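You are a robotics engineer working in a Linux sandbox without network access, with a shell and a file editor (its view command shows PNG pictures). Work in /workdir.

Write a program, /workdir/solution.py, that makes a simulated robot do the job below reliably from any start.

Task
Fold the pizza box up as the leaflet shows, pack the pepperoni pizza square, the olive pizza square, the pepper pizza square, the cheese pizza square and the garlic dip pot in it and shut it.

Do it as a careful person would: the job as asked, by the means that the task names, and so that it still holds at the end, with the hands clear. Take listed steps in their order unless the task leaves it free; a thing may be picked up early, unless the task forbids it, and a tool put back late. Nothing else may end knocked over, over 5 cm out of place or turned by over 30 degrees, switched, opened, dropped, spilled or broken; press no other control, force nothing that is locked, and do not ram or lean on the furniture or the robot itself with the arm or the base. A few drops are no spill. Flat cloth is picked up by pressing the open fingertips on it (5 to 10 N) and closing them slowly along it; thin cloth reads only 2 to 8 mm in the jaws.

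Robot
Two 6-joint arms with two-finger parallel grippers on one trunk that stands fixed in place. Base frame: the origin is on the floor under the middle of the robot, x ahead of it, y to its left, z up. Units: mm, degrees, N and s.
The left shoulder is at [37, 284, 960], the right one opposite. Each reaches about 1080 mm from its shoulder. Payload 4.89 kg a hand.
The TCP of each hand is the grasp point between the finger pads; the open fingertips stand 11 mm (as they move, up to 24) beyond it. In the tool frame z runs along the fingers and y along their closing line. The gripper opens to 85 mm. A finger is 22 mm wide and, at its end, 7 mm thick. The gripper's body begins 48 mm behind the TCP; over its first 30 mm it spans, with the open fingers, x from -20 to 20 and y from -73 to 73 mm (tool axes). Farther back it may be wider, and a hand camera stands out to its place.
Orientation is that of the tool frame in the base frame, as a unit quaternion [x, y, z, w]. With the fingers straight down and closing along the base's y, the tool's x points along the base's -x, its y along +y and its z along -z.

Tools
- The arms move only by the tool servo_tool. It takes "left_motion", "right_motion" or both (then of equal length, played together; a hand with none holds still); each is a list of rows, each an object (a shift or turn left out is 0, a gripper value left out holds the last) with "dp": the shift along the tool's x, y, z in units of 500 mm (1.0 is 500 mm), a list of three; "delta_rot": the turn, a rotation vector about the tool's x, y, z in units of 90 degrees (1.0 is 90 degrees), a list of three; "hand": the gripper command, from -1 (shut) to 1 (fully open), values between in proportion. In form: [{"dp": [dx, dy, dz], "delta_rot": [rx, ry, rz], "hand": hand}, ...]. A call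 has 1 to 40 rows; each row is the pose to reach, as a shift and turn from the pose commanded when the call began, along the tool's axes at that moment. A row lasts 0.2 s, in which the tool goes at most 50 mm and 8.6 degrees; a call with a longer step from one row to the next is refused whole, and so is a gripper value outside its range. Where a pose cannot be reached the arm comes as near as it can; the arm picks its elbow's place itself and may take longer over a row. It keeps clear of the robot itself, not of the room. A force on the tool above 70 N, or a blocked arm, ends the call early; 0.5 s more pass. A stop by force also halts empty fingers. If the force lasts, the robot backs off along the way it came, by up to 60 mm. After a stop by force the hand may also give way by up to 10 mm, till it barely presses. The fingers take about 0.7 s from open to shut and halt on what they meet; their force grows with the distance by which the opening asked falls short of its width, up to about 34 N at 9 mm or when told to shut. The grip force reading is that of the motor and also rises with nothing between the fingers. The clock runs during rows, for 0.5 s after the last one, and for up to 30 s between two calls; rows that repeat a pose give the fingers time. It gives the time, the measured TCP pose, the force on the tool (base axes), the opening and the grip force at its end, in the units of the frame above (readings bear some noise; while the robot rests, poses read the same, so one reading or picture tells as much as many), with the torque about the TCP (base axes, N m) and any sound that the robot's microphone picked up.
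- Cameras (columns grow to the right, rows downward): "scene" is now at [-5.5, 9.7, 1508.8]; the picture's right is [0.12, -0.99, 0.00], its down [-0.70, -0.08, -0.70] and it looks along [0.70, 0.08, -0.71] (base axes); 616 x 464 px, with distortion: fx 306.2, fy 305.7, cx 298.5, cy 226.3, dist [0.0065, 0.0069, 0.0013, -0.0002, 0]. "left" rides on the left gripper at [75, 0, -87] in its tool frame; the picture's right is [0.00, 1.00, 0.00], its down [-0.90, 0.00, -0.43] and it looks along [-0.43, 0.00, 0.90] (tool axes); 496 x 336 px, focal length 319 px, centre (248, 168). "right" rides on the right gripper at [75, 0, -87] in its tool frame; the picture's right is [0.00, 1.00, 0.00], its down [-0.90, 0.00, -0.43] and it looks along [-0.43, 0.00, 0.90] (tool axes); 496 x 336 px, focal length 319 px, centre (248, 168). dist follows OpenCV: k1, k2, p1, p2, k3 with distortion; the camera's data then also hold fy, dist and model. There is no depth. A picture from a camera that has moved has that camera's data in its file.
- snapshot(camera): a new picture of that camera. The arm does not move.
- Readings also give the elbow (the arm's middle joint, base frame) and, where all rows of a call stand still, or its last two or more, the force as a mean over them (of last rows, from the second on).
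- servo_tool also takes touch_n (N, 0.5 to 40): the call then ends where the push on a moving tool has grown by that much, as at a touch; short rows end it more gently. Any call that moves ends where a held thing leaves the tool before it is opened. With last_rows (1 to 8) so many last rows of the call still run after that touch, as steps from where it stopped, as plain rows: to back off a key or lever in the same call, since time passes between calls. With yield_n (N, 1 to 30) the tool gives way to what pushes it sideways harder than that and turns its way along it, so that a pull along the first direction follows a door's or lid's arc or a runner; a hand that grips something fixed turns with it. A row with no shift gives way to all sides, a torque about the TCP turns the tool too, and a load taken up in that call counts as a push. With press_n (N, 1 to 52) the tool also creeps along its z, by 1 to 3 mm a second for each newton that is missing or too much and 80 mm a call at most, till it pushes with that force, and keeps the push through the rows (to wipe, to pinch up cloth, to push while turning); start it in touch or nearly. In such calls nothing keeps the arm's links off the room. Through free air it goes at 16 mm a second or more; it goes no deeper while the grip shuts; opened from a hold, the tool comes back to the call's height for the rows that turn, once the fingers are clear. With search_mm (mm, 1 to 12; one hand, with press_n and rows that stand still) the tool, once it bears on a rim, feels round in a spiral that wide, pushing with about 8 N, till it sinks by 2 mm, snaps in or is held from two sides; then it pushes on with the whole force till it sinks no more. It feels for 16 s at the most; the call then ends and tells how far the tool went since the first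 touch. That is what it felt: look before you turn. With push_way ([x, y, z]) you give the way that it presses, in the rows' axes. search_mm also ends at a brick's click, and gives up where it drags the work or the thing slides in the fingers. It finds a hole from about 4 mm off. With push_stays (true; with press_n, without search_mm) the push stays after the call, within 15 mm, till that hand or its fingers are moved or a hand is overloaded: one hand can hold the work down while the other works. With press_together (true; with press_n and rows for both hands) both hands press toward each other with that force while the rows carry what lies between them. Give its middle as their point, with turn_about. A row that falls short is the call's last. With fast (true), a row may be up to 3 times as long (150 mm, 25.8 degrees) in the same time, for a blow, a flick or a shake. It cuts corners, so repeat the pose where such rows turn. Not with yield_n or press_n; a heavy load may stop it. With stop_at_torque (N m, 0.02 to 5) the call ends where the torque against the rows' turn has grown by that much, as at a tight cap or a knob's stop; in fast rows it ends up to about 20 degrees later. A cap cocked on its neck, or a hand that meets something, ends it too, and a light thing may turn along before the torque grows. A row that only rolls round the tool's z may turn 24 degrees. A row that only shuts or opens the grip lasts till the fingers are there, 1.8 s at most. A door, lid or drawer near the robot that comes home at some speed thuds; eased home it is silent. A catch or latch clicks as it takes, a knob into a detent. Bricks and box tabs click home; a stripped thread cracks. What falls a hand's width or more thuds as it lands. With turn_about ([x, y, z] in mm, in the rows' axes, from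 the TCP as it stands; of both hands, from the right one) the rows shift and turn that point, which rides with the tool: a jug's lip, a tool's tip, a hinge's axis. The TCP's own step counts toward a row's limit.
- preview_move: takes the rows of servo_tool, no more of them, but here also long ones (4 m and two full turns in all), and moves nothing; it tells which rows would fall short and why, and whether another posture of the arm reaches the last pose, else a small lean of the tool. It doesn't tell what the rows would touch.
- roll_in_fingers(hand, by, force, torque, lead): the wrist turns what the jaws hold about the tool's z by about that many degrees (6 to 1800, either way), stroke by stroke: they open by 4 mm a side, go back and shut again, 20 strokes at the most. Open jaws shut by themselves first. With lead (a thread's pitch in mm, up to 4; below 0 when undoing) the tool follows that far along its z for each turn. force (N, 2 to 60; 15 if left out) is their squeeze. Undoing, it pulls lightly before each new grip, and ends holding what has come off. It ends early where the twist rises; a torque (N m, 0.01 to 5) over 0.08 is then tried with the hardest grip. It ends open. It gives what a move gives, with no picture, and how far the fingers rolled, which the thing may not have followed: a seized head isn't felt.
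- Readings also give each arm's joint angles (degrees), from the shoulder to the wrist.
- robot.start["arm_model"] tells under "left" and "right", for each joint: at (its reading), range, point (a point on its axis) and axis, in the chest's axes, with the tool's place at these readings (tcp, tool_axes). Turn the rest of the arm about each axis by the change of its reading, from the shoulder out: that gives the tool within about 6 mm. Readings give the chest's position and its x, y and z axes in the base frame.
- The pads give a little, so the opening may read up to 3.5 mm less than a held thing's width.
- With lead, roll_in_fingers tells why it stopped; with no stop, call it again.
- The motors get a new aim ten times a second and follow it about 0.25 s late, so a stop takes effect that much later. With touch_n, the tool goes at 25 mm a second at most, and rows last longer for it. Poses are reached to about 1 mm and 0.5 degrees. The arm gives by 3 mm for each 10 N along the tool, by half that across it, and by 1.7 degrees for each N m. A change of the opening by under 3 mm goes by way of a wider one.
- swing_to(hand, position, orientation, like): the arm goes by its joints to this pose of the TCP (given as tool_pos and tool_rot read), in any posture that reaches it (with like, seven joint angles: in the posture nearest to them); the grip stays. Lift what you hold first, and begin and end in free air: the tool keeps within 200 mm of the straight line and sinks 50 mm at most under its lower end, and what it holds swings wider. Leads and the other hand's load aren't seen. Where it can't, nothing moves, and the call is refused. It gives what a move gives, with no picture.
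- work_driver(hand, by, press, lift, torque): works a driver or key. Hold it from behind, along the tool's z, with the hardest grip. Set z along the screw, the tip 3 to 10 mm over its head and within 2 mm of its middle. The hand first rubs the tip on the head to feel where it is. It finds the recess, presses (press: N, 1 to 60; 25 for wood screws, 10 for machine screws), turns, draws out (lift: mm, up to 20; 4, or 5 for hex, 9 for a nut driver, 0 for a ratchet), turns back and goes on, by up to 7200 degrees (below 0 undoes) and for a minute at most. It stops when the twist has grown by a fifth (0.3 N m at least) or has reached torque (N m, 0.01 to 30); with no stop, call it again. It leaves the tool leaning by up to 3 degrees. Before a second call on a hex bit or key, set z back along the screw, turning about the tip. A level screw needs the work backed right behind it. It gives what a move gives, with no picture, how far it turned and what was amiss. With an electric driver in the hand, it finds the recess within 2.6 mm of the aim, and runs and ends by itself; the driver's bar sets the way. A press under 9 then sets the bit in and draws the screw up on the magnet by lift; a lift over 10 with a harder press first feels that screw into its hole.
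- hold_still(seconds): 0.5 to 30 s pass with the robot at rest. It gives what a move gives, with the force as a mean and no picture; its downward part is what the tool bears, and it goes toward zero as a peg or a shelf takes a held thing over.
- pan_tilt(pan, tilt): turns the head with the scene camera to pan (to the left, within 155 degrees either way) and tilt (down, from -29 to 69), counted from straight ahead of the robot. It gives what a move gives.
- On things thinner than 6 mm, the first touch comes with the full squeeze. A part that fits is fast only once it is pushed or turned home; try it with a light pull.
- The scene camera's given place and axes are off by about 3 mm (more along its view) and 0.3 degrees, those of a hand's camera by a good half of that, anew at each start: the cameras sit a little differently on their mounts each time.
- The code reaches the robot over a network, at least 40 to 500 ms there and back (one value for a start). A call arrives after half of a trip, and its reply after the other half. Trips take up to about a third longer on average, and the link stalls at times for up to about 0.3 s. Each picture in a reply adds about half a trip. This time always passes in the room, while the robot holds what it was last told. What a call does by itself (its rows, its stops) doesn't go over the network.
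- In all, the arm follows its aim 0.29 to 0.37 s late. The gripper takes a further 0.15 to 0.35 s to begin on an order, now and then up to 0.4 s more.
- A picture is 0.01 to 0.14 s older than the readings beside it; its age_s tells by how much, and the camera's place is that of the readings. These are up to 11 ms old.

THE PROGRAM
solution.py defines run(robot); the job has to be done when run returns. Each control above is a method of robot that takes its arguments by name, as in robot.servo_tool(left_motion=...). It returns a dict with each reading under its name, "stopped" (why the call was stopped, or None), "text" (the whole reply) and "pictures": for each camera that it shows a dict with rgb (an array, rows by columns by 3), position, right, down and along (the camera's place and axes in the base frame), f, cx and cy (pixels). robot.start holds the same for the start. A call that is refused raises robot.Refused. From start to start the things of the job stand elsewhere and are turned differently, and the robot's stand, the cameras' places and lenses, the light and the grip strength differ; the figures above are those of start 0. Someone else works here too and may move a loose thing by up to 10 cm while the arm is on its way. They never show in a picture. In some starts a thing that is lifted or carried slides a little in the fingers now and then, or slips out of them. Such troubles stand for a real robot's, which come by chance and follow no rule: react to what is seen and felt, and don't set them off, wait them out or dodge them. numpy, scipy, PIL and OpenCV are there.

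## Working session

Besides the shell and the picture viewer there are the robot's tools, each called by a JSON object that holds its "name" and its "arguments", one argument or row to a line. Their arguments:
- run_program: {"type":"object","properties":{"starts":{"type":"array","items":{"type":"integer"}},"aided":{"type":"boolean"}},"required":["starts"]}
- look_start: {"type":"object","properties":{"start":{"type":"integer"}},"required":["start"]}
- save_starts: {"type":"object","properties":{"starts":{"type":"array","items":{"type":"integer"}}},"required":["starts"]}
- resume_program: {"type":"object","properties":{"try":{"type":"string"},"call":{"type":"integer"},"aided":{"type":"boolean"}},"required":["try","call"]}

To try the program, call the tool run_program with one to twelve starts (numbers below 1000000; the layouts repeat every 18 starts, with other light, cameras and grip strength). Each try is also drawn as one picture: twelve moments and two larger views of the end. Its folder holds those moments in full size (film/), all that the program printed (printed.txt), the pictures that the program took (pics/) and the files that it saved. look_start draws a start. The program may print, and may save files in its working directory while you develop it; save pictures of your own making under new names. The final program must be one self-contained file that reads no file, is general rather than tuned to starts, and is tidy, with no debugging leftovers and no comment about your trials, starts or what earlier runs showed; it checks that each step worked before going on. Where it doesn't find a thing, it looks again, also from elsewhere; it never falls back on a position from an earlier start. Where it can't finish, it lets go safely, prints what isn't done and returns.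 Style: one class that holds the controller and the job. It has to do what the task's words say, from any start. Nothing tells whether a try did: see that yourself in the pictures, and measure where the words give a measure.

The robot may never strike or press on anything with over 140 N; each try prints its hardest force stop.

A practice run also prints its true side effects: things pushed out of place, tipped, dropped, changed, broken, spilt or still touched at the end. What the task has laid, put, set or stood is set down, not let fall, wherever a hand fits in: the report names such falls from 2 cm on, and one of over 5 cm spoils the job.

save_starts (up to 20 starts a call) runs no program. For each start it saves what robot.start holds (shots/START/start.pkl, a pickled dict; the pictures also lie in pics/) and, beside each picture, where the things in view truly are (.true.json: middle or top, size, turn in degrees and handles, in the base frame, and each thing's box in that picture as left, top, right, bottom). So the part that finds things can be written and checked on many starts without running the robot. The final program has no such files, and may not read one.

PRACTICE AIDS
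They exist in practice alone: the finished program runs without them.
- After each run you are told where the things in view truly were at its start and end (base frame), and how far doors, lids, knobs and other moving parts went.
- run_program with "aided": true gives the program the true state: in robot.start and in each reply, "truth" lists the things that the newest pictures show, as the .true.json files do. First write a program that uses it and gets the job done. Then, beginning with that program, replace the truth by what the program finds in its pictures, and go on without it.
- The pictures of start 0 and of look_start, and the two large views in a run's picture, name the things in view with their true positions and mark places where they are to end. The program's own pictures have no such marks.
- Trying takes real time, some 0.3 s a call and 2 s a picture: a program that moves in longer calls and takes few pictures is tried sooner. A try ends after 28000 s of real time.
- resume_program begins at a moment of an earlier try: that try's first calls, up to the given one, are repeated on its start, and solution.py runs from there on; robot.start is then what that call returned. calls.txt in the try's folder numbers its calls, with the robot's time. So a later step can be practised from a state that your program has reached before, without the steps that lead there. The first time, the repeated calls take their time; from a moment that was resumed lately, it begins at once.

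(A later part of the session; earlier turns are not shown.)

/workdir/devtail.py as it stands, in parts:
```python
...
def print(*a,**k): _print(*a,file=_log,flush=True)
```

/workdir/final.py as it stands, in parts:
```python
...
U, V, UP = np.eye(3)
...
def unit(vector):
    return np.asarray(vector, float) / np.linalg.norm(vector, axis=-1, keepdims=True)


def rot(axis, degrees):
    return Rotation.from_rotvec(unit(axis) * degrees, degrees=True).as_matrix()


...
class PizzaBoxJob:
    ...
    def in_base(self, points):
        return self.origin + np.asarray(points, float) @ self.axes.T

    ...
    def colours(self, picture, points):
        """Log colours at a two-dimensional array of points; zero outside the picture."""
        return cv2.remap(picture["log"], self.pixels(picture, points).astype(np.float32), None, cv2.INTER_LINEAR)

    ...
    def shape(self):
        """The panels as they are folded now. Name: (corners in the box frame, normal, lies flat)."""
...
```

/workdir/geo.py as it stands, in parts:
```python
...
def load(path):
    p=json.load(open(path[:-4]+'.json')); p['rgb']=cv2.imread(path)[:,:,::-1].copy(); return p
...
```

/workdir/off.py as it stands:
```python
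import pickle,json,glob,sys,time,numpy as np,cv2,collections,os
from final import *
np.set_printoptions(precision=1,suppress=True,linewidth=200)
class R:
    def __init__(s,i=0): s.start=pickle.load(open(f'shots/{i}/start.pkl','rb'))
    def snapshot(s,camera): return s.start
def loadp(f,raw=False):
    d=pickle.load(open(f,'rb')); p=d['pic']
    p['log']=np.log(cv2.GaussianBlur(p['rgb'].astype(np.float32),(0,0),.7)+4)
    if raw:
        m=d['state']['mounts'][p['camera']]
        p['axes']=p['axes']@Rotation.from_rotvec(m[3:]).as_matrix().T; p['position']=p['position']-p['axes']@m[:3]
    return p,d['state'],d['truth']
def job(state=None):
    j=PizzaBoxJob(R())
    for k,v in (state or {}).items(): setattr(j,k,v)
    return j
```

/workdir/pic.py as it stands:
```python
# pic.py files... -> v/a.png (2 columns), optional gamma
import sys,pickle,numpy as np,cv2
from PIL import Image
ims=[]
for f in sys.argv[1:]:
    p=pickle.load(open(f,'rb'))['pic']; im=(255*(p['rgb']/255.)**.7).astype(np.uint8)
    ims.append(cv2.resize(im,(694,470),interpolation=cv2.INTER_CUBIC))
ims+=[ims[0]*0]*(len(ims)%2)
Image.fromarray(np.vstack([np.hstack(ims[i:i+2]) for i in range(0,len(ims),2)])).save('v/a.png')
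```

View /workdir/v/a.png

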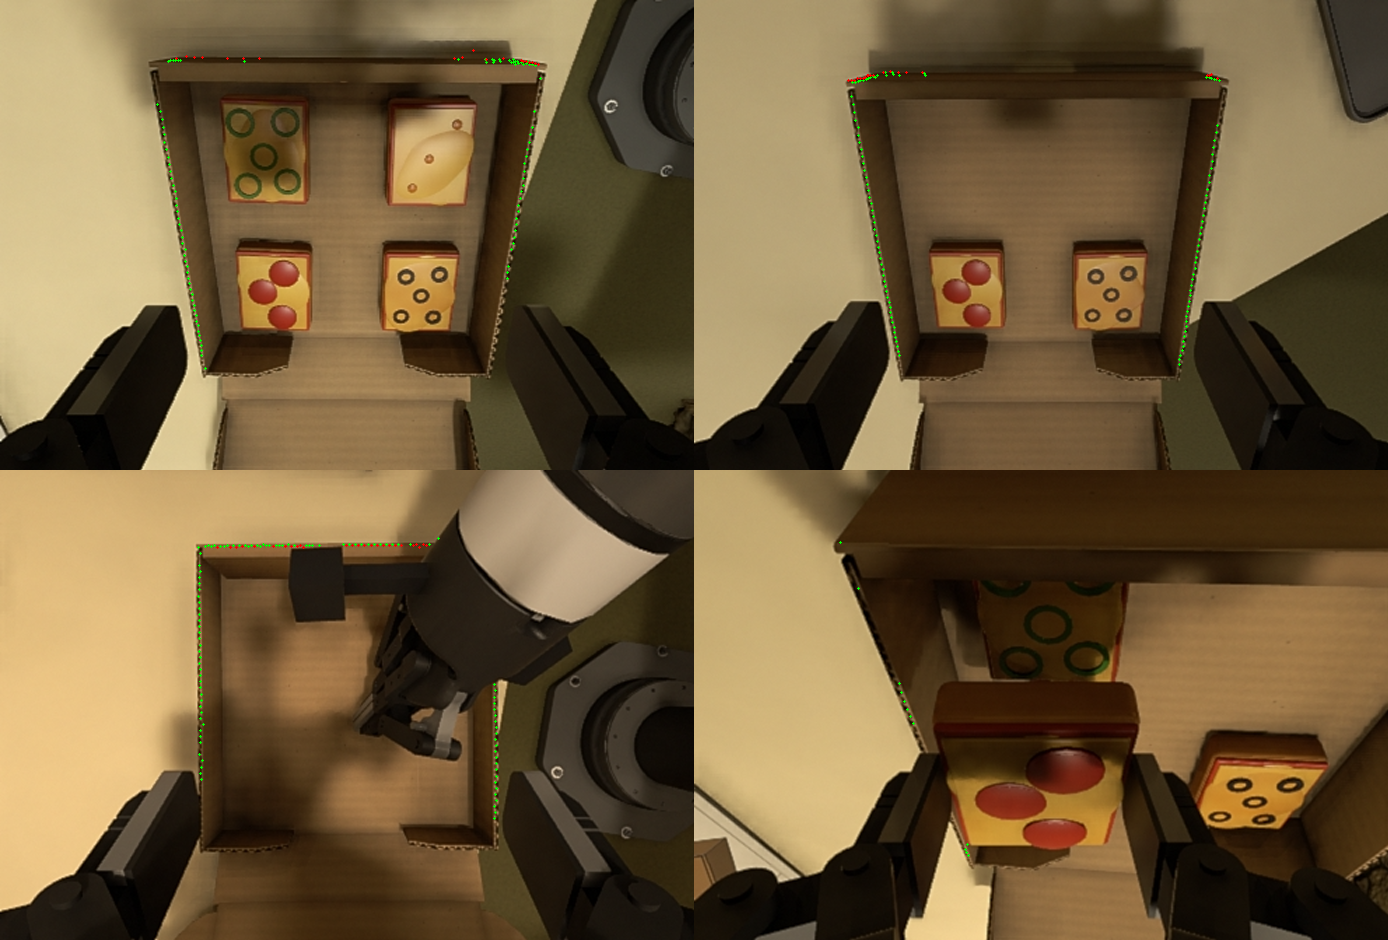

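```bash
cd /workdir && cp final.py final_v3.py
for s in 50 49 41; do echo == $s; grep -A22 "STEP 8" runs/040_start$s/log.txt | cut -c1-170 | grep -v "rise\|hold"; done; grep -h "AFTER \(8\|9\|10\|11\)" runs/040_*/log.txt | cut -c1-150
```

```text
== 50
STEP 8 fold the back wall up call 128
#133 273s press:286 r tip[-15.1  20.3   6.3] e[ 0.6  0.4 -1.1] F[-0.8 -0.1 31.3] w0 g30 j-142 oF[ 0.7  0.  -0.2] 
#134 274s locate:518 l tip[-65.8 249.4 200. ] e[ 1.  -0.5 -0.3] F[ 0.1 -0.3 -0.1] w85 g0 j-8 oF[-1.6 -0.  32.3] 
   FIT sl  q=22.3 [751.4 108.1 740.5] -1.3 err[1.4 0.1 0.5 0.7] FW=89 IW=94 LBE=88 LFE=90 LS=89 RBE=90 RFE=90 RS=89 WT=86
#137 277s engage:750 l tip[  1.9 363.1  30.8] e[ 1.8 -1.3  0.7] F[ 0.7  0.4 -0.3] w50 g0 j-19 oF[-1.3 -0.5 32.2] 
#138 280s engage:753 l tip[  0.8 363.9   2.2] e[ 0.7 -0.5  8.1] F[ 1.  -0.2  1.9] w50 g0 j-19 oF[ 0.1 -0.5 31.3] TOUCH
#139 282s press:286 l tip[  1.2 354.8   2.9] e[ 0.6 -4.5  1.6] F[ 1.3 14.2  0. ] w52 g7 j-18 oF[-1.4 -3.4 31.4] 
#140 287s scoop:774 l tip[  1.2 338.9  33.1] e[0.2 1.7 3.3] F[ 1.5 11.5  7.5] w52 g7 j-16 oF[-1.8 -5.  32.2] 
#141 288s scoop:777 l tip[  0.4 367.6  24. ] e[-0.6 -3.8 -1.5] F[ 0.5 -0.1 -0.1] w50 g0 j-19 oF[-2.5 -6.3 32. ] 
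#142 292s raise_back:917 l tip[  0.1 228.4 206.1] e[ 0.  -1.1  2.2] F[-0.   1.1 -0.3] w50 g0 j-7 oF[-1.8 -4.7 31.2] 
#143 294s raise_back:918 l tip[ -0.2 253.5 202.3] e[-0.3  0.8 -0.3] F[-0.2  0.2  0. ] w0 g29 j-8 oF[-1.2 -5.8 30.9] 
   FAILED the flap is not in the fingers call 143
Could not fold the back wall up: the flap is not in the fingers.
#144 296s back_off:1198 l tip[ -0.3 255.5 313. ] e[ 0.3 -1.5  1. ] F[0.9 0.  0.7] w10 g0 j-9 oF[-1.6 -4.1 33.3] 
#146 300s park:1202 l tip[-268.8  304.9  339.2] e[-0.4 -1.   0.1] F[ 0.9 -0.4 -0.2] w86 g0 j-18 oF[-1.  -5.2 31.4] 
#147 302s back_off:1198 r tip[-59.4 -35.6  76.5] e[ -1.2  -0.4 -15.9] F[0.8 0.2 0.4] w10 g0 j-145 oF[0.4 0.3 0. ] 
#149 309s park:1202 r tip[-248.2 -534.1  337.1] e[ 1.1 -0.3 -1.8] F[0.3 0.4 0.3] w85 g0 j-18 oF[ 0.7  0.7 -0.6] 
== 49
STEP 8 fold the back wall up call 124
#129 262s press:286 r tip[-16.8  19.6   6. ] e[ 0.7  0.4 -1.4] F[-2.3  0.6 30.7] w0 g34 j-143 oF[-0.3  0.2  1.3] 
#130 264s locate:518 l tip[-67.2 249.6 199.3] e[-0.3 -0.4 -0.9] F[ 0.   0.4 -0.6] w85 g0 j-5 oF[-2.4  0.  30.5] 
   FIT sl  q=24.2 [690.4  93.1 740.5] 0.3 err[-0.5  1.1  0.5  0.3] FW=89 IW=89 LBE=91 LFE=90 LS=89 RBE=89 RFE=90 RS=89 WT=90
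#133 267s engage:750 l tip[ -1.1 363.9  31.8] e[-1.1 -0.7  1.6] F[-0.4  0.1  0.4] w50 g0 j-18 oF[-3.4  1.3 31.3] 
#134 269s engage:753 l tip[  0.  365.9   2.4] e[0.  1.3 8.2] F[0.1 0.3 0.4] w50 g0 j-18 oF[-1.   1.1 30.9] TOUCH
#135 272s press:286 l tip[  0.8 353.7   2.5] e[ 0.8 -7.5  0.7] F[ 1.1 14.3  0.2] w52 g8 j-16 oF[-2.6 -3.1 31.5] 
#136 276s scoop:774 l tip[  1.6 338.2  32. ] e[0.9 2.  2.5] F[ 0.6 11.9  7.4] w52 g8 j-15 oF[-0.9 -5.9 30.6] 
#137 277s scoop:777 l tip[  0.7 366.5  24.5] e[ 0.1 -3.9 -0.8] F[0.3 0.1 0.1] w50 g0 j-18 oF[-3.  -5.5 31.3] 
#138 281s raise_back:917 l tip[  1.9 228.5 202.9] e[ 1.9  0.2 -1.1] F[0.  2.4 0.8] w50 g1 j-5 oF[-0.7 -3.9 30.1] 
#139 283s raise_back:918 l tip[ -0.3 251.1 202.1] e[-0.4 -0.3 -0.4] F[ 2.8 -1.2  0.7] w3 g37 j-6 oF[-0.9 -4.5 30.2] 
#140 287s raise_back:920 l tip[ -0.3  44.1 256.1] e[-0.3  0.4  1.9] F[-5.2  1.7 -1.6] w3 g37 j19 oF[-0.4 -1.7 28.7] 
#141 290s raise_back:921 l tip[ -0.4  43.1 260.9] e[-0.3 -0.6  6.7] F[ -3.7   3.5 -10.9] w3 g37 j19 oF[-0.1 -2.9 30.1] 
#142 294s raise_back:922 l tip[  1.1 202.8 237.6] e[ 1.1 -1.   1. ] F[ 0.5  0.7 -0.3] w80 g0 j-0 oF[-0.1 -1.2 30.6] 
#143 295s raise_back:924 l tip[ -0.1 224.9 296.9] e[-0.7  1.6 -0.2] F[ 0.9 -0.  -0.6] w80 g0 j-2 oF[-0.1 -1.4 29.7] 
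#145 302s park:1202 r tip[-207.1 -513.4  333.2] e[-4.1 -1.4 -5.7] F[0.9 0.1 0.2] w85 g0 j-19 
#146 306s locate:518 l tip[  1.7  23.1 220.1] e[ 1.7 -0.9  0.3] F[-0.1  0.5  0.7] w85 g0 j97 
   FIT sl  q=21.3 [689.8  93.  740.5] -0.2 err[-0.2  2.   0.5 -0.2] BW=33 IW=89 LBE=91 LS=89 L=16 RBE=90 RS=89 WT=90
== 41
STEP 8 fold the back wall up call 128
#133 263s press:286 r tip[-16.4  20.    6.4] e[-0.5  0.2 -1.3] F[ 3.4 -3.8 31.1] w0 g32 j-89 oF[ 0.5 -0.8  0.1] 
#134 265s locate:518 l tip[-66.5 249.6 200.7] e[ 0.5 -0.5  0.4] F[0.1 0.2 0.3] w85 g0 j-58 oF[ 1.7 -4.4 31.7] 
   FIT sl  q=15.4 [663.5 252.2 740.3] -44.0 err[-0.5 -1.6  0.3  0. ] FW=89 IW=94 LBE=91 LFE=90 LS=89 RBE=89 RFE=90 RS=89 WT=85
#137 267s engage:750 l tip[ -4.  366.5  32.6] e[-3.9  1.9  2.5] F[-0.4 -0.2  1. ] w50 g0 j-60 oF[ 1.1 -4.1 31.3] 
#138 270s engage:753 l tip[  2.2 364.9   2.2] e[2.3 0.2 8.2] F[-0.1  0.1  0.9] w50 g0 j-60 oF[ 2.  -2.7 31.4] TOUCH
#139 272s press:286 l tip[  1.3 356.5   4.3] e[-1.  -3.7  2.6] F[ 2.1 16.4  0.6] w52 g8 j-59 oF[ 1.9 -6.7 32.3] 
#140 277s scoop:774 l tip[  1.1 340.4  33.8] e[0.2 1.1 2.8] F[-2.6 10.4  7.1] w51 g6 j-58 oF[ 1.5 -7.3 31.8] 
#141 278s scoop:777 l tip[  2.6 369.1  25.7] e[ 1.7 -4.5 -1. ] F[ 0.6 -0.2  0.5] w50 g0 j-60 oF[ 2.4 -6.3 32.4] 
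#142 282s raise_back:917 l tip[ -0.4 232.9 203.5] e[-0.4  1.6 -0.4] F[ 0.   0.4 -0.1] w50 g0 j-55 oF[ 1.7 -5.8 30.9] 
#143 284s raise_back:918 l tip[ -1.2 254.  200.8] e[-1.2 -0.4 -1.7] F[-1.2 -2.1  0.5] w3 g38 j-56 oF[ 1.9 -4.7 31.6] 
#144 287s raise_back:920 l tip[ -0.6  48.1 252.2] e[-0.6  1.2 -2. ] F[ 2.2  0.9 -2.7] w3 g39 j-40 oF[ 1.7 -3.4 30.9] 
#145 290s raise_back:921 l tip[ -0.9  47.  255.8] e[-0.9  0.3  1.6] F[ 1.9  2.8 -8.7] w3 g38 j-40 oF[ 0.2 -5.1 31.5] 
#146 294s raise_back:922 l tip[  0.9 206.1 236.4] e[ 0.9 -0.9 -0. ] F[ 0.1  0.2 -0.3] w80 g0 j-53 oF[ 1.5 -3.4 31.4] 
#147 296s raise_back:924 l tip[ -1.5 226.3 296.5] e[-2.  -0.2  0.1] F[ 0.4 -0.  -0.2] w80 g0 j-54 oF[ 1.6 -0.8 31.1] 
#149 303s park:1202 r tip[ 343.4 -605.   336.5] e[ 1.3 -0.8 -2.6] F[-0.1  0.3 -0.3] w85 g0 j-18 
#150 306s locate:518 l tip[  0.7  25.4 219.3] e[ 0.7  1.4 -0.6] F[-0.8  0.3  0.2] w85 g0 j38 
   FIT sl  q=37.6 [663.9 251.8 740.3] -44.1 err[ 0.8 -0.9  0.3 -0.1] BW=33 FW=89 IW=94 LBE=91 LS=89 L=16 RBE=90 RS=89 WT=85
   AFTER 8 err[-0.4 -1.5  0.2  0.2] BW=29 FW=89 IW=94 LBE=90 LS=89 L=15 RBE=90 RS=89 WT=85
   AFTER 9 err[-0.6 -2.9  0.2 -2.1] BW=33 FW=89 IW=94 LBE=90 LFE=90 LS=89 LF=5 RBE=90 RFE=90 RS=89 WT=85
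   AFTER 10 err[-2.4 -0.2  0.2  2.3] BW=28 FW=89 IW=95 LBE=90 LFE=90 LS=89 RBE=90 RFE=90 RS=89 WT=85
   AFTER 11 err[ 1.3  1.   0.2 -0.9] BW=31 FW=89 IW=95 LBE=90 LFE=90 LS=89 LF=61 RS=89 WT=84
   AFTER 8 err[-0.6 -1.2  0.3 -0.7] BW=30 FW=89 IW=95 LBE=91 LS=89 L=14 RBE=89 RS=89 WT=84
   AFTER 9 err[ 0.3 -1.5  0.3 -1.5] BW=33 FW=89 IW=95 LBE=91 LFE=90 LS=89 RBE=89 RFE=90 RS=89 WT=84
   AFTER 10 err[-1.1  2.   0.3  0.9] BW=14 FW=89 IW=95 LBE=91 LFE=90 LS=89 RBE=89 RFE=90 RS=89 WT=84
   AFTER 11 err[4.5 5.4 0.3 0.3] BW=12 LBE=91 LLW=96 LS=89 L=16 LF=5 RBE=89 RLW=98
   AFTER 8 err[ 0.1  1.5  0.5 -0.1] BW=31 FW=89 IW=94 LBE=91 LS=89 L=16 RBE=88 RS=89 WT=85
   AFTER 9 err[-0.3  0.   0.5 -1.4] BW=34 FW=89 IW=94 LBE=90 LFE=90 LS=89 L=17 RBE=88 RFE=90 RS=89 WT=85
   AFTER 10 err[-0.7  2.2  0.5  2. ] BW=34 FW=89 IW=94 LBE=90 LFE=90 LS=89 L=17 RBE=87 RFE=90 RS=89 WT=85
   AFTER 11 err[ 1.4  2.5  0.5 -0.8] BW=34 FW=89 IW=94 LBE=90 LFE=90 LS=89 LF=61 RBE=87 RS=89 WT=85
   AFTER 8 err[ 0.1  2.2  0.5 -0.3] BW=30 FW=89 IW=89 LBE=91 LS=89 L=15 RBE=90 RS=89 WT=90
   AFTER 9 err[-0.9 -0.8  0.5 -1.9] BW=34 FW=89 IW=89 LBE=91 LFE=90 LS=89 RBE=90 RS=89 WT=90
   AFTER 10 err[-1.9  1.7  0.5  2. ] BW=31 FW=89 IW=89 LBE=91 LFE=90 LS=89 RBE=89 RS=89 WT=90
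   AFTER 11 err[0.7 2.  0.5 0.4] BW=31 FW=89 IW=89 LBE=91 LFE=90 LS=89 L=17 LF=61 RBE=89 RFE=90 RS=89 WT=90
   AFTER 8 err[1.2 1.  0.5 0.1] BW=34 IW=94 LBE=88 LS=89 L=20 LF=16 RBE=90 RS=89 WT=86
   AFTER 9 err[ 1.8 -0.8  0.5 -2.1] BW=23 FW=89 IW=94 LBE=88 LFE=90 LS=89 RBE=90 RS=89 WT=85
   AFTER 10 err[0.8 2.9 0.5 3. ] BW=10 FW=89 IW=94 LBE=88 LFE=90 LS=89 RBE=90 RS=89 WT=85
   AFTER 11 err[-0.6 33.2  0.5  9.2] LLW=95 L=17 LF=3 RLW=96
   AFTER 8 err[ 0.9  0.5  0.4 -0.4] BW=30 FW=89 IW=93 LBE=91 LS=89 L=16 RBE=89 RS=89 WT=86
   AFTER 9 err[ 0.4 -1.8  0.4 -2.7] BW=35 FW=89 IW=93 LBE=91 LFE=90 LS=89 RBE=89 RFE=90 RS=89 WT=86
   AFTER 10 err[-0.   2.5  0.4  1.3] BW=30 FW=89 IW=93 LBE=91 LFE=90 LS=89 RBE=89 RFE=90 RS=89 WT=86
   AFTER 11 err[ 2.4  2.   0.4 -1.2] BW=29 FW=89 IW=93 LBE=91 LFE=90 LS=89 LF=60 RBE=89 RS=89 WT=86
```

```bash
cd /workdir && cat dry.py; grep -A32 "STEP 7" runs/040_start48/log.txt | cut -c1-190
```

```text
# kinematic dry run: reach, joint 7 and hand-to-hand distance for each layout
from off import *
import final,sys
L=pickle.load(open('layouts.pkl','rb'))
class Dry(PizzaBoxJob):
    def __init__(s,i):
        super().__init__(R(i)); s.now=dict(s.now); l=L[i]; b=l['box']
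        s.origin=np.array([*b['centre'][:2],740.]); s.axes=rot(UP,b['yaw']); s.table_edge=l['edge']; s.table_axes=l['axes']
        s.find_tray(s.picture('scene')); s.t=0; s.stat={}; s.step=''; s.robot.hold_still=lambda **k:0
        s.things={n:Food(n,np.array(l['T'][n]['centre'])+8*UP,l['T'][n]['yaw']) for n in SLOTS}
    def check(s,c,t): pass
    def look_round(s): s.locate(left=0,right=0); s.locate(left=90,right=-90)
    def picture(s,c): return super().picture(c) if not hasattr(s,'t') else None
    def search_box(s,p): return True
    def find_food(s,p,m,half,raised=0): return [] if raised else [f for f in s.things.values() if abs(f.top-m)[:2].max()<half]
    def pick(s,food,slot): s.held=food; return super().pick(food,slot)
    def place(s,slot,*a):
        super().place(slot,*a); s.things[s.held.name]=Food(s.held.name,s.in_base((*slot,22)),heading(s.axes))
    def locate(s,**rolls): s.play({h:s.view_box(h,r) for h,r in rolls.items()}); s.t+=1.5; return [0,0]
    def force(s,h): return np.array([0,0,25. if h==s.holder else 0])
    def feel(s,h,pose,n):
        p=pose[0].copy(); z=s.in_box(p+tip_length(pose[2] or 0)*pose[1][:,2])[2]
        if z<3: p[2]+=3-z
        s.t+=np.linalg.norm(p-s.aim[h][0])/20-.2; s.move(h,[(p,*pose[1:])]); return z<3
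    def scoop(s,h,edge,inw,cam,L,a):
        s.travel(h,s.pad_pose(edge,inw,cam,-8,75),s.pad_pose(edge,inw,cam,-8,0)); s.t+=16; return 0
    def engage(s,*a,**k): s.t+=5; return 0
    def send(s,m,o):
        n=len(next(iter(m.values()))); s.t+=.2*n+.75
        for k in range(n):
            for h,rows in m.items():
                p,Rr,w=rows[k]; p0,R0=s.aim[h]
                assert np.linalg.norm(p-p0)<=50 and np.linalg.norm(turn_between(R0,Rr))<=8.6
                s.aim[h]=(p,Rr); s.now[h+'_tool_pos']=p; s.now[h+'_tool_rot']=Rotation.from_matrix(Rr).as_quat()
                if w is not None: s.now[h+'_width']=w
                sp,z=s.wrist(h,p,Rr); st=s.stat.setdefault(s.step,[0,0,999,999,''])
                f=sys._getframe(1)
                while f.f_code.co_name in('play','move','travel','feel'): f=f.f_back
                if sp>st[0]: st[0]=sp; st[4]=f'{h[0]}:{f.f_code.co_name}:{f.f_lineno}'
                st[1]=max(st[1],abs(heading(z.T@Rr)))
                cam=s.in_box(p+Rr@[100,0,-78])[2]; st[3]=min(st[3],cam)
            pts=[np.array([[0,0,20],[0,0,-30],[0,40,-65],[0,-40,-65],[0,0,-110],[70,0,-95],[0,0,-170],[0,0,-242]])@s.aim[h][1].T+s.aim[h][0] for h in HANDS]
            r=np.array([12,22,25,25,40,30,45,55])
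            st[2]=min(st[2],(np.linalg.norm(pts[0][:,None]-pts[1],axis=-1)-r[:,None]-r).min())
        s.now.update(stopped=None,text='')
if __name__=='__main__':
  for i in map(int,sys.argv[1:]) if sys.argv[1:] else range(18):
    j=Dry(i); out=[]
    for k,(name,f) in enumerate(j.steps()):
        j.step=k; f()
        if k in(2,9): out.append(f'{j.origin[:2]} {heading(j.axes):.0f}')
    print(i,*out,'t=%.0f'%j.t,*[f'\n    {k}: span {v[0]:.0f} {v[4]} j7 {v[1]:.0f} gap {v[2]:.0f} cam {v[3]:.0f}' for k,v in j.stat.items() if v[0]>805 or v[1]>170 or v[2]<10 or v[3]<32])
STEP 7 lock the front wall call 104
#105 196s locate:518 r tip[   1.6 -197.7  182.8] e[1.6 0.6 0.4] F[ 0.2  0.2 -0.3] w85 g0 j-8 oF[-2.1 -3.4 30. ] 
   FIT sr  q=21.4 [677.3 264.7 740.5] -44.0 err[-1.   0.   0.5  0. ] LBE=91 LFE=88 LS=83 RBE=88 RFE=89 RS=82
#108 201s engage:750 r tip[  -1.5 -183.7   30.6] e[-1.3  0.3  0.4] F[-0.6 -0.8 -0.1] w50 g0 j-99 oF[-2.4 -2.9 30.2] 
#109 203s engage:753 r tip[  -0.2 -183.7    2.4] e[-0.1  0.4  8.2] F[0.4 0.3 2.4] w50 g0 j-99 oF[-1.9 -2.4 30.9] TOUCH
#110 206s press:286 r tip[  -1.6 -173.9    2. ] e[-1.2  5.2  0.6] F[ -0.9 -15.2   3.8] w53 g8 j-98 oF[-0.4  0.  29.9] 
#111 211s scoop:774 r tip[  -1.6 -142.9   46.2] e[-0.4  1.1  6.8] F[ 3.2 -8.2 12. ] w52 g6 j-98 oF[ 0.   4.5 30. ] 
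#112 212s scoop:777 r tip[  -1.  -188.7   36.2] e[0.4 3.  1.2] F[ 0.6 -1.1 -0.3] w50 g0 j-98 oF[-0.6  2.8 29.5] 
#113 213s roll_front:870 r tip[  -0.5 -217.7   33.6] e[-0.4 -0.   1.1] F[0.4 0.8 0.1] w0 g26 j-99 oF[-0.8  2.6 30.9] 
#114 217s roll_front:871 r tip[   0.1 -145.1   67.7] e[ 0.1 -1.9 -0.4] F[ 0.1 -1.4  0. ] w0 g26 j-98 oF[-0.6  3.5 30.6] 
#115 221s roll_front:874 r tip[  0.6 -81.2  57.9] e[0.6 2.1 2. ] F[1.9 1.2 5.2] w40 g1 j-97 oF[ 0.1  2.9 31.1] 
#116 224s roll_front:881 r tip[  0.5 -85.8  38.1] e[0.6 1.1 5.5] F[ 0.6 -2.8 13.3] w32 g6 j-97 oF[-0.2  3.3 30.6] 
#117 226s roll_front:881 r tip[  0.4 -90.7  34.2] e[ 0.5  2.6 12.4] F[ 1.2 -1.7 23.7] w19 g11 j-97 oF[-0.3  3.  32.2] 
#118 230s roll_front:884 r tip[ -0.7 -95.4  31.1] e[-0.7  1.6  3.1] F[ 0.7 -2.3  6.8] w10 g11 j-78 oF[-0.9  3.2 30.6] 
#119 232s press:286 r tip[ -1.1 -95.8  20.2] e[-1.2  1.3 -7.8] F[-0.6 -4.2 13.4] w9 g10 j-77 oF[-0.2  3.4 30. ] 
#120 234s press:286 r tip[ -2.  -95.2  15.9] e[-1.7  0.1 -1.2] F[  2.3 -11.1  33.5] w10 g11 j-77 oF[-0.1  3.5 31.8]  heard: click, click
#121 237s roll_front:890 r tip[ -6.4 -93.   17.1] e[-2.4 -0.   5.5] F[ 3.4 -9.3 31.3] w55 g0 j-79 oF[ 0.1  2.9 31.8] 
#122 238s rise:291 r tip[ -4.1 -95.7  95.4] e[-0.6 -2.3 -9.7] F[0.6 0.2 0. ] w55 g0 j-77 oF[-0.9  2.6 30.9] 
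   AFTER 7 err[-1.1 -2.8  0.5  1. ] FW=89 IW=94 LBE=91 LFE=90 LS=89 RBE=88 RFE=90 RS=89 WT=86
STEP 8 fold the back wall up call 123
#124 240s rise:291 l tip[ -1.9  44.5 107.6] e[-1.3 -0.8 -4.6] F[ 0.6 -0.3 -0.3] w0 g24 j-142 oF[ 0.2 -0.4  0.1] 
#125 244s hold:721 l tip[-68.  250.6 199. ] e[-1.1  0.6 -1.4] F[ 0.   0.4 -0.1] w85 g0 j-60 
#126 247s hold:722 r tip[-13.3  20.8  60.8] e[1.7 0.9 0.8] F[ 0.8 -0.7  0.5] w0 g24 j-89 
#127 251s hold:724 r tip[-15.6  19.8   7.8] e[-0.6 -0.2 15.8] F[0.3 0.8 1.3] w0 g24 j-89 oF[-0.3  0.   0.3] TOUCH
#128 253s press:286 r tip[-15.8  19.8   6.3] e[-0.3  1.2 -1.5] F[ 3.6 -7.8 31.6] w0 g24 j-89 oF[-0.9 -0.1 -0.6] 
#129 255s locate:518 l tip[-67.1 250.6 200.3] e[-0.3  0.6 -0.1] F[-0.2 -0.5  0.4] w85 g0 j-60 oF[ 2.8 -6.8 31.2] 
   FIT sl  q=17.0 [678.5 266.4 740.5] -44.5 err[-0.7 -0.1  0.5  0.5] FW=89 IW=94 LBE=91 LFE=90 LS=89 RBE=88 RFE=90 RS=89 WT=86
#132 257s engage:750 l tip[  1.1 365.5  29.4] e[ 1.1  0.8 -0.8] F[-0.3 -0.1 -0.3] w50 g0 j-61 oF[ 3.4 -6.6 31.4] 
#133 260s engage:753 l tip[  0.9 363.1   2. ] e[ 0.9 -1.6  7.9] F[0.7 0.1 1. ] w50 g0 j-61 oF[ 4.6 -7.  31.6] TOUCH
#134 262s press:286 l tip[ -0.2 355.3   4.1] e[-1.1 -3.2  2.5] F[ 2.  17.8  0.2] w53 g8 j-61 oF[ 3.2 -6.8 32.1] 
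#135 266s scoop:774 l tip[ -0.1 339.4  33.9] e[0.4 1.2 3. ] F[-1.8  9.4  5.5] w52 g5 j-60 oF[ 4.2 -7.8 31.3] 
#136 268s scoop:777 l tip[  0.6 369.2  25. ] e[ 1.2 -3.3 -1.5] F[-0.3 -0.1  0.2] w50 g0 j-61 oF[ 2.8 -8.6 32.5] 
#137 272s raise_back:917 l tip[ -0.5 232.4 203.9] e[-0.6  2.1 -0.1] F[0.2 0.2 0. ] w50 g0 j-56 oF[ 2.6 -6.5 31.2] 
```

```bash
cd /workdir && cat > l1.py <<'E'
from off import *
import re
def measure(s,scene):
    best=(-1,)
    names=['lid','flap',('wing',1),('wing',-1)]
    S={}
    for back in range(0,93,3):
      for lid in range(0,50,5):
        s.bent.update(back=back,lid=lid); sh=s.shape(); sc=[]
        c=sh['lid'][0]
        for a,b in ((c[0],c[1]),(c[1],c[2]),(c[2],c[3])):
            P=s.in_base(np.linspace(a,b,25)[1:-1]); out=unit(np.cross(P[-1]-P[0],P[0]-scene['position']))
            col=s.colours(scene,P[:,None]+out*np.array([-3,3])[:,None])
            sc.append(np.minimum(np.linalg.norm(col[:,0]-col[:,1],axis=1),.5).mean())
        S[back,lid]=sum(sc)
    k=max(S,key=S.get); return k,S[k]
if __name__=='__main__':
  D=pickle.load(open('b1.pkl','rb'))
  for a,b in D[::5]:
    pa,st,Ta=loadp(a); _,_,T=loadp(b); T={**Ta,**T}; B=T['pizza box']
    if B['tilt']: continue
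    j=job(st); j.origin=np.array([*B['centre'][:2],j.origin[2]]); j.axes=rot(UP,B['yaw'])
    t=time.time(); print(a,[T.get('pizza box '+n,{}).get('now') for n in('back wall','lid')],measure(j,pa),j.bent['flap'],j.bent['wing',1],j.bent['wing',-1],'%.1f'%(time.time()-t))
E
python3 l1.py; python3 pic.py runs/040_start50/p2{0,1,2}*_scene.pkl  | head; ls runs/040_start50/*scene.pkl | tr '\n' ' '
```

```text
runs/039_start18/p147_scene.pkl [33.3, 16.6] ((84, 20), np.float32(0.86006147)) 6 0.0 0.0 0.2
runs/039_start18/p211_scene.pkl [None, 29.1] ((18, 35), np.float32(1.4789484)) 62 98 98 0.2
runs/039_start18/p269_scene.pkl [19.7, None] ((9, 40), np.float32(1.2505461)) 62 98 98 0.2
runs/039_start18/p312_scene.pkl [19.7, None] ((21, 25), np.float32(1.2500608)) 62 98 98 0.2
runs/039_start18/p349_scene.pkl [None, 26.7] ((24, 20), np.float32(1.477867)) 62 98 98 0.2
runs/039_start22/p192_scene.pkl [None, 25.5] ((45, 15), np.float32(0.9763604)) 6 98 0.0 0.2
runs/039_start23/p155_scene.pkl [28.5, 14.8] ((87, 20), np.float32(1.0477242)) 6 0.0 0.0 0.2
runs/039_start23/p206_scene.pkl [None, 26.2] ((33, 25), np.float32(0.9801825)) 6 98 0.0 0.2
runs/039_start27/p208_scene.pkl [34.1, 15.5] ((30, 20), np.float32(1.186656)) 6 98 0.0 0.2
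runs/039_start27/p271_scene.pkl [36.1, None] ((33, 20), np.float32(1.2988743)) 62 98 98 0.2
runs/039_start27/p321_scene.pkl [36.1, None] ((45, 5), np.float32(1.2927588)) 62 98 98 0.2
runs/039_start27/p364_scene.pkl [36.0, 16.3] ((45, 5), np.float32(1.2868367)) 62 98 98 0.2
runs/039_start32/p169_scene.pkl [27.3, 14.0] ((87, 30), np.float32(0.8050695)) 6 0.0 0.0 0.2
runs/039_start32/p266_scene.pkl [31.7, 15.9] ((33, 15), np.float32(1.4534754)) 62 98 98 0.2
runs/039_start33/p185_scene.pkl [27.6, None] ((18, 30), np.float32(0.9390368)) 6 98 0.0 0.2
runs/039_start33/p257_scene.pkl [27.3, None] ((24, 20), np.float32(1.3946161)) 62 98 98 0.2
runs/039_start33/p300_scene.pkl [27.3, None] ((24, 20), np.float32(1.387558)) 62 98 98 0.2
runs/039_start33/p337_scene.pkl [27.1, 16.4] ((24, 20), np.float32(1.4737469)) 62 98 98 0.2
runs/039_start34/p253_scene.pkl [34.9, 15.5] ((30, 20), np.float32(1.0989475)) 6 98 0.0 0.2
runs/039_start34/p313_scene.pkl [34.2, None] ((27, 25), np.float32(1.2518729)) 62 98 98 0.2
runs/039_start34/p369_scene.pkl [34.4, None] ((39, 10), np.float32(1.2325586)) 62 98 98 0.2
runs/039_start35/p147_scene.pkl [33.6, 17.2] ((90, 10), np.float32(0.8519581)) 6 0.0 0.0 0.2
runs/039_start35/p205_scene.pkl [None, 14.7] ((33, 15), np.float32(0.9711083)) 6 98 0.0 0.2
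runs/039_start35/p245_scene.pkl [35.7, None] ((42, 10), np.float32(1.1955276)) 6 98 98 0.2
runs/039_start35/p307_scene.pkl [37.0, None] ((33, 20), np.float32(1.394892)) 62 98 98 0.2
runs/039_start35/p352_scene.pkl [37.0, None] ((33, 20), np.float32(1.3926985)) 62 98 98 0.2
runs/039_start35/p391_scene.pkl [None, 15.5] ((42, 10), np.float32(1.4793187)) 62 98 98 0.2
runs/040_start40/p195_scene.pkl [27.5, 16.5] ((33, 10), np.float32(1.1315114)) 6 98 98 0.2
runs/040_start40/p253_scene.pkl [None, None] ((27, 20), np.float32(1.4224516)) 62 98 98 0.2
runs/040_start40/p317_scene.pkl [None, None] ((30, 15), np.float32(1.4347204)) 62 98 98 0.2
runs/040_start41/p184_scene.pkl [33.0, None] ((87, 20), np.float32(1.0586822)) 6 98 0.0 0.2
runs/040_start41/p240_scene.pkl [12.2, None] ((3, 25), np.float32(1.0929298)) 6 98 98 0.2
runs/040_start48/p195_scene.pkl [34.5, 17.4] ((24, 30), np.float32(1.0904272)) 6 98 98 0.2
runs/040_start48/p253_scene.pkl [34.1, None] ((42, 5), np.float32(1.4191804)) 62 98 98 0.2
runs/040_start48/p313_scene.pkl [None, 15.5] ((36, 10), np.float32(1.3967773)) 62 98 98 0.2
runs/040_start49/p156_scene.pkl [30.5, 15.3] ((90, 20), np.float32(0.76572317)) 6 0.0 0.0 0.2
runs/040_start49/p226_scene.pkl [31.4, None] ((24, 25), np.float32(1.2741346)) 62 98 98 0.2
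runs/040_start49/p277_scene.pkl [31.0, None] ((27, 20), np.float32(1.2978274)) 62 98 98 0.2
runs/040_start50/p174_scene.pkl [None, 20.9] ((90, 20), np.float32(0.92946804)) 6 0.0 0.0 0.2
runs/040_start50/p236_scene.pkl [9.7, 18.3] ((12, 15), np.float32(1.0050375)) 6 98 98 0.2
runs/040_start50/p269_scene.pkl [7.3, None] ((0, 25), np.float32(0.95040256)) 6 98 98 0.2
runs/040_start50/p290_scene.pkl [7.3, 16.9] ((12, 10), np.float32(0.9800042)) 6 98 98 0.2
runs/040_start53/p146_scene.pkl [33.4, 17.2] ((75, 30), np.float32(0.8368939)) 6 0.0 0.0 0.2
runs/040_start53/p207_scene.pkl [29.3, None] ((30, 15), np.float32(1.2718523)) 62 98 98 0.2
runs/040_start53/p271_scene.pkl [29.3, None] ((30, 15), np.float32(1.2824323)) 62 98 98 0.2
runs/040_start53/p322_scene.pkl [29.3, 17.1] ((30, 15), np.float32(1.4855763)) 62 98 98 0.2
runs/040_start50/p001_scene.pkl runs/040_start50/p006_scene.pkl runs/040_start50/p010_scene.pkl runs/040_start50/p013_scene.pkl runs/040_start50/p019_scene.pkl runs/040_start50/p032_scene.pkl runs/040_start50/p036_scene.pkl runs/040_start50/p045_scene.pkl runs/040_start50/p052_scene.pkl runs/040_start50/p065_scene.pkl runs/040_start50/p072_scene.pkl runs/040_start50/p080_scene.pkl runs/040_start50/p087_scene.pkl runs/040_start50/p094_scene.pkl runs/040_start50/p102_scene.pkl runs/040_start50/p109_scene.pkl runs/040_start50/p111_scene.pkl runs/040_start50/p128_scene.pkl runs/040_start50/p135_scene.pkl runs/040_start50/p151_scene.pkl runs/040_start50/p158_scene.pkl runs/040_start50/p174_scene.pkl runs/040_start50/p183_scene.pkl runs/040_start50/p185_scene.pkl runs/040_start50/p191_scene.pkl runs/040_start50/p205_scene.pkl runs/040_start50/p207_scene.pkl runs/040_start50/p221_scene.pkl runs/040_start50/p223_scene.pkl runs/040_start50/p236_scene.pkl runs/040_start50/p243_scene.pkl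 runs/040_start50/p248_scene.pkl runs/040_start50/p251_scene.pkl runs/040_start50/p260_scene.pkl runs/040_start50/p269_scene.pkl runs/040_start50/p276_scene.pkl runs/040_start50/p281_scene.pkl runs/040_start50/p284_scene.pkl runs/040_start50/p287_scene.pkl runs/040_start50/p290_scene.pkl runs/040_start50/p295_scene.pkl runs/040_start50/p298_scene.pkl runs/040_start50/p301_scene.pkl runs/040_start50/p304_scene.pkl runs/040_start50/p308_scene.pkl Traceback (most recent call last):
  File "/workdir/pic.py", line 6, in <module>
    p=pickle.load(open(f,'rb'))['pic']; im=(255*(p['rgb']/255.)**.7).astype(np.uint8)
                  ~~~~^^^^^^^^
FileNotFoundError: [Errno 2] No such file or directory: 'runs/040_start50/p21*_scene.pkl'
```

```bash
cd /workdir && for f in runs/040_*/log.txt runs/039_*/log.txt; do awk '/^STEP/{s=$2} /FIT/{match($0,/q=[0-9.]+/); print s, $2, substr($0,RSTART+2,RLENGTH-2)}' $f; done | sort -k1,1n -k2,2 -k3,3n | awk '{k=$1" "$2; if(n[k]++<5) a[k]=a[k]" "$3} END{for(k in a) print k":",a[k],"n="n[k]}' | sort -n
```

```text
0 s:  4.4 4.9 5.5 6.3 7.0 n=16
0 slr:  32.9 35.5 40.8 43.3 44.5 n=32
0 slrslr:  151.7 172.9 178.1 178.2 179.7 n=16
1 sl:  24.7 25.5 25.7 26.2 26.6 n=16
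2 sl:  6.1 6.3 6.6 6.6 6.7 n=51
3 sl:  7.2 8.6 10.4 10.8 11.1 n=16
5 sr:  9.2 11.9 14.2 14.5 15.9 n=16
7 sl:  8.1 8.3 11.2 11.3 n=4
7 sr:  0.4 0.4 0.4 0.4 0.5 n=26
8 sl:  9.3 10.5 10.8 13.3 14.0 n=44
9 sl:  9.7 9.9 11.1 11.5 13.2 n=14
10 sl:    0.0 0.0 0.0 n=49
11 sl:      0.0 n=31
12 sl:  27.9 34.8 41.9 n=3
12 sr:  9.0 10.0 10.0 11.0 12.1 n=22
13 sr:  6.8 7.0 7.6 9.1 9.7 n=18
14 sl:  18.4 23.7 n=2
14 sr:  4.7 6.5 6.7 7.9 8.4 n=20
15 sr:  6.5 7.1 7.1 7.1 8.0 n=16
16 sl:  18.7 n=1
16 sr:  5.9 5.9 6.6 6.8 7.8 n=17
17 sl:  1.0 1.2 1.2 1.5 1.6 n=15
```

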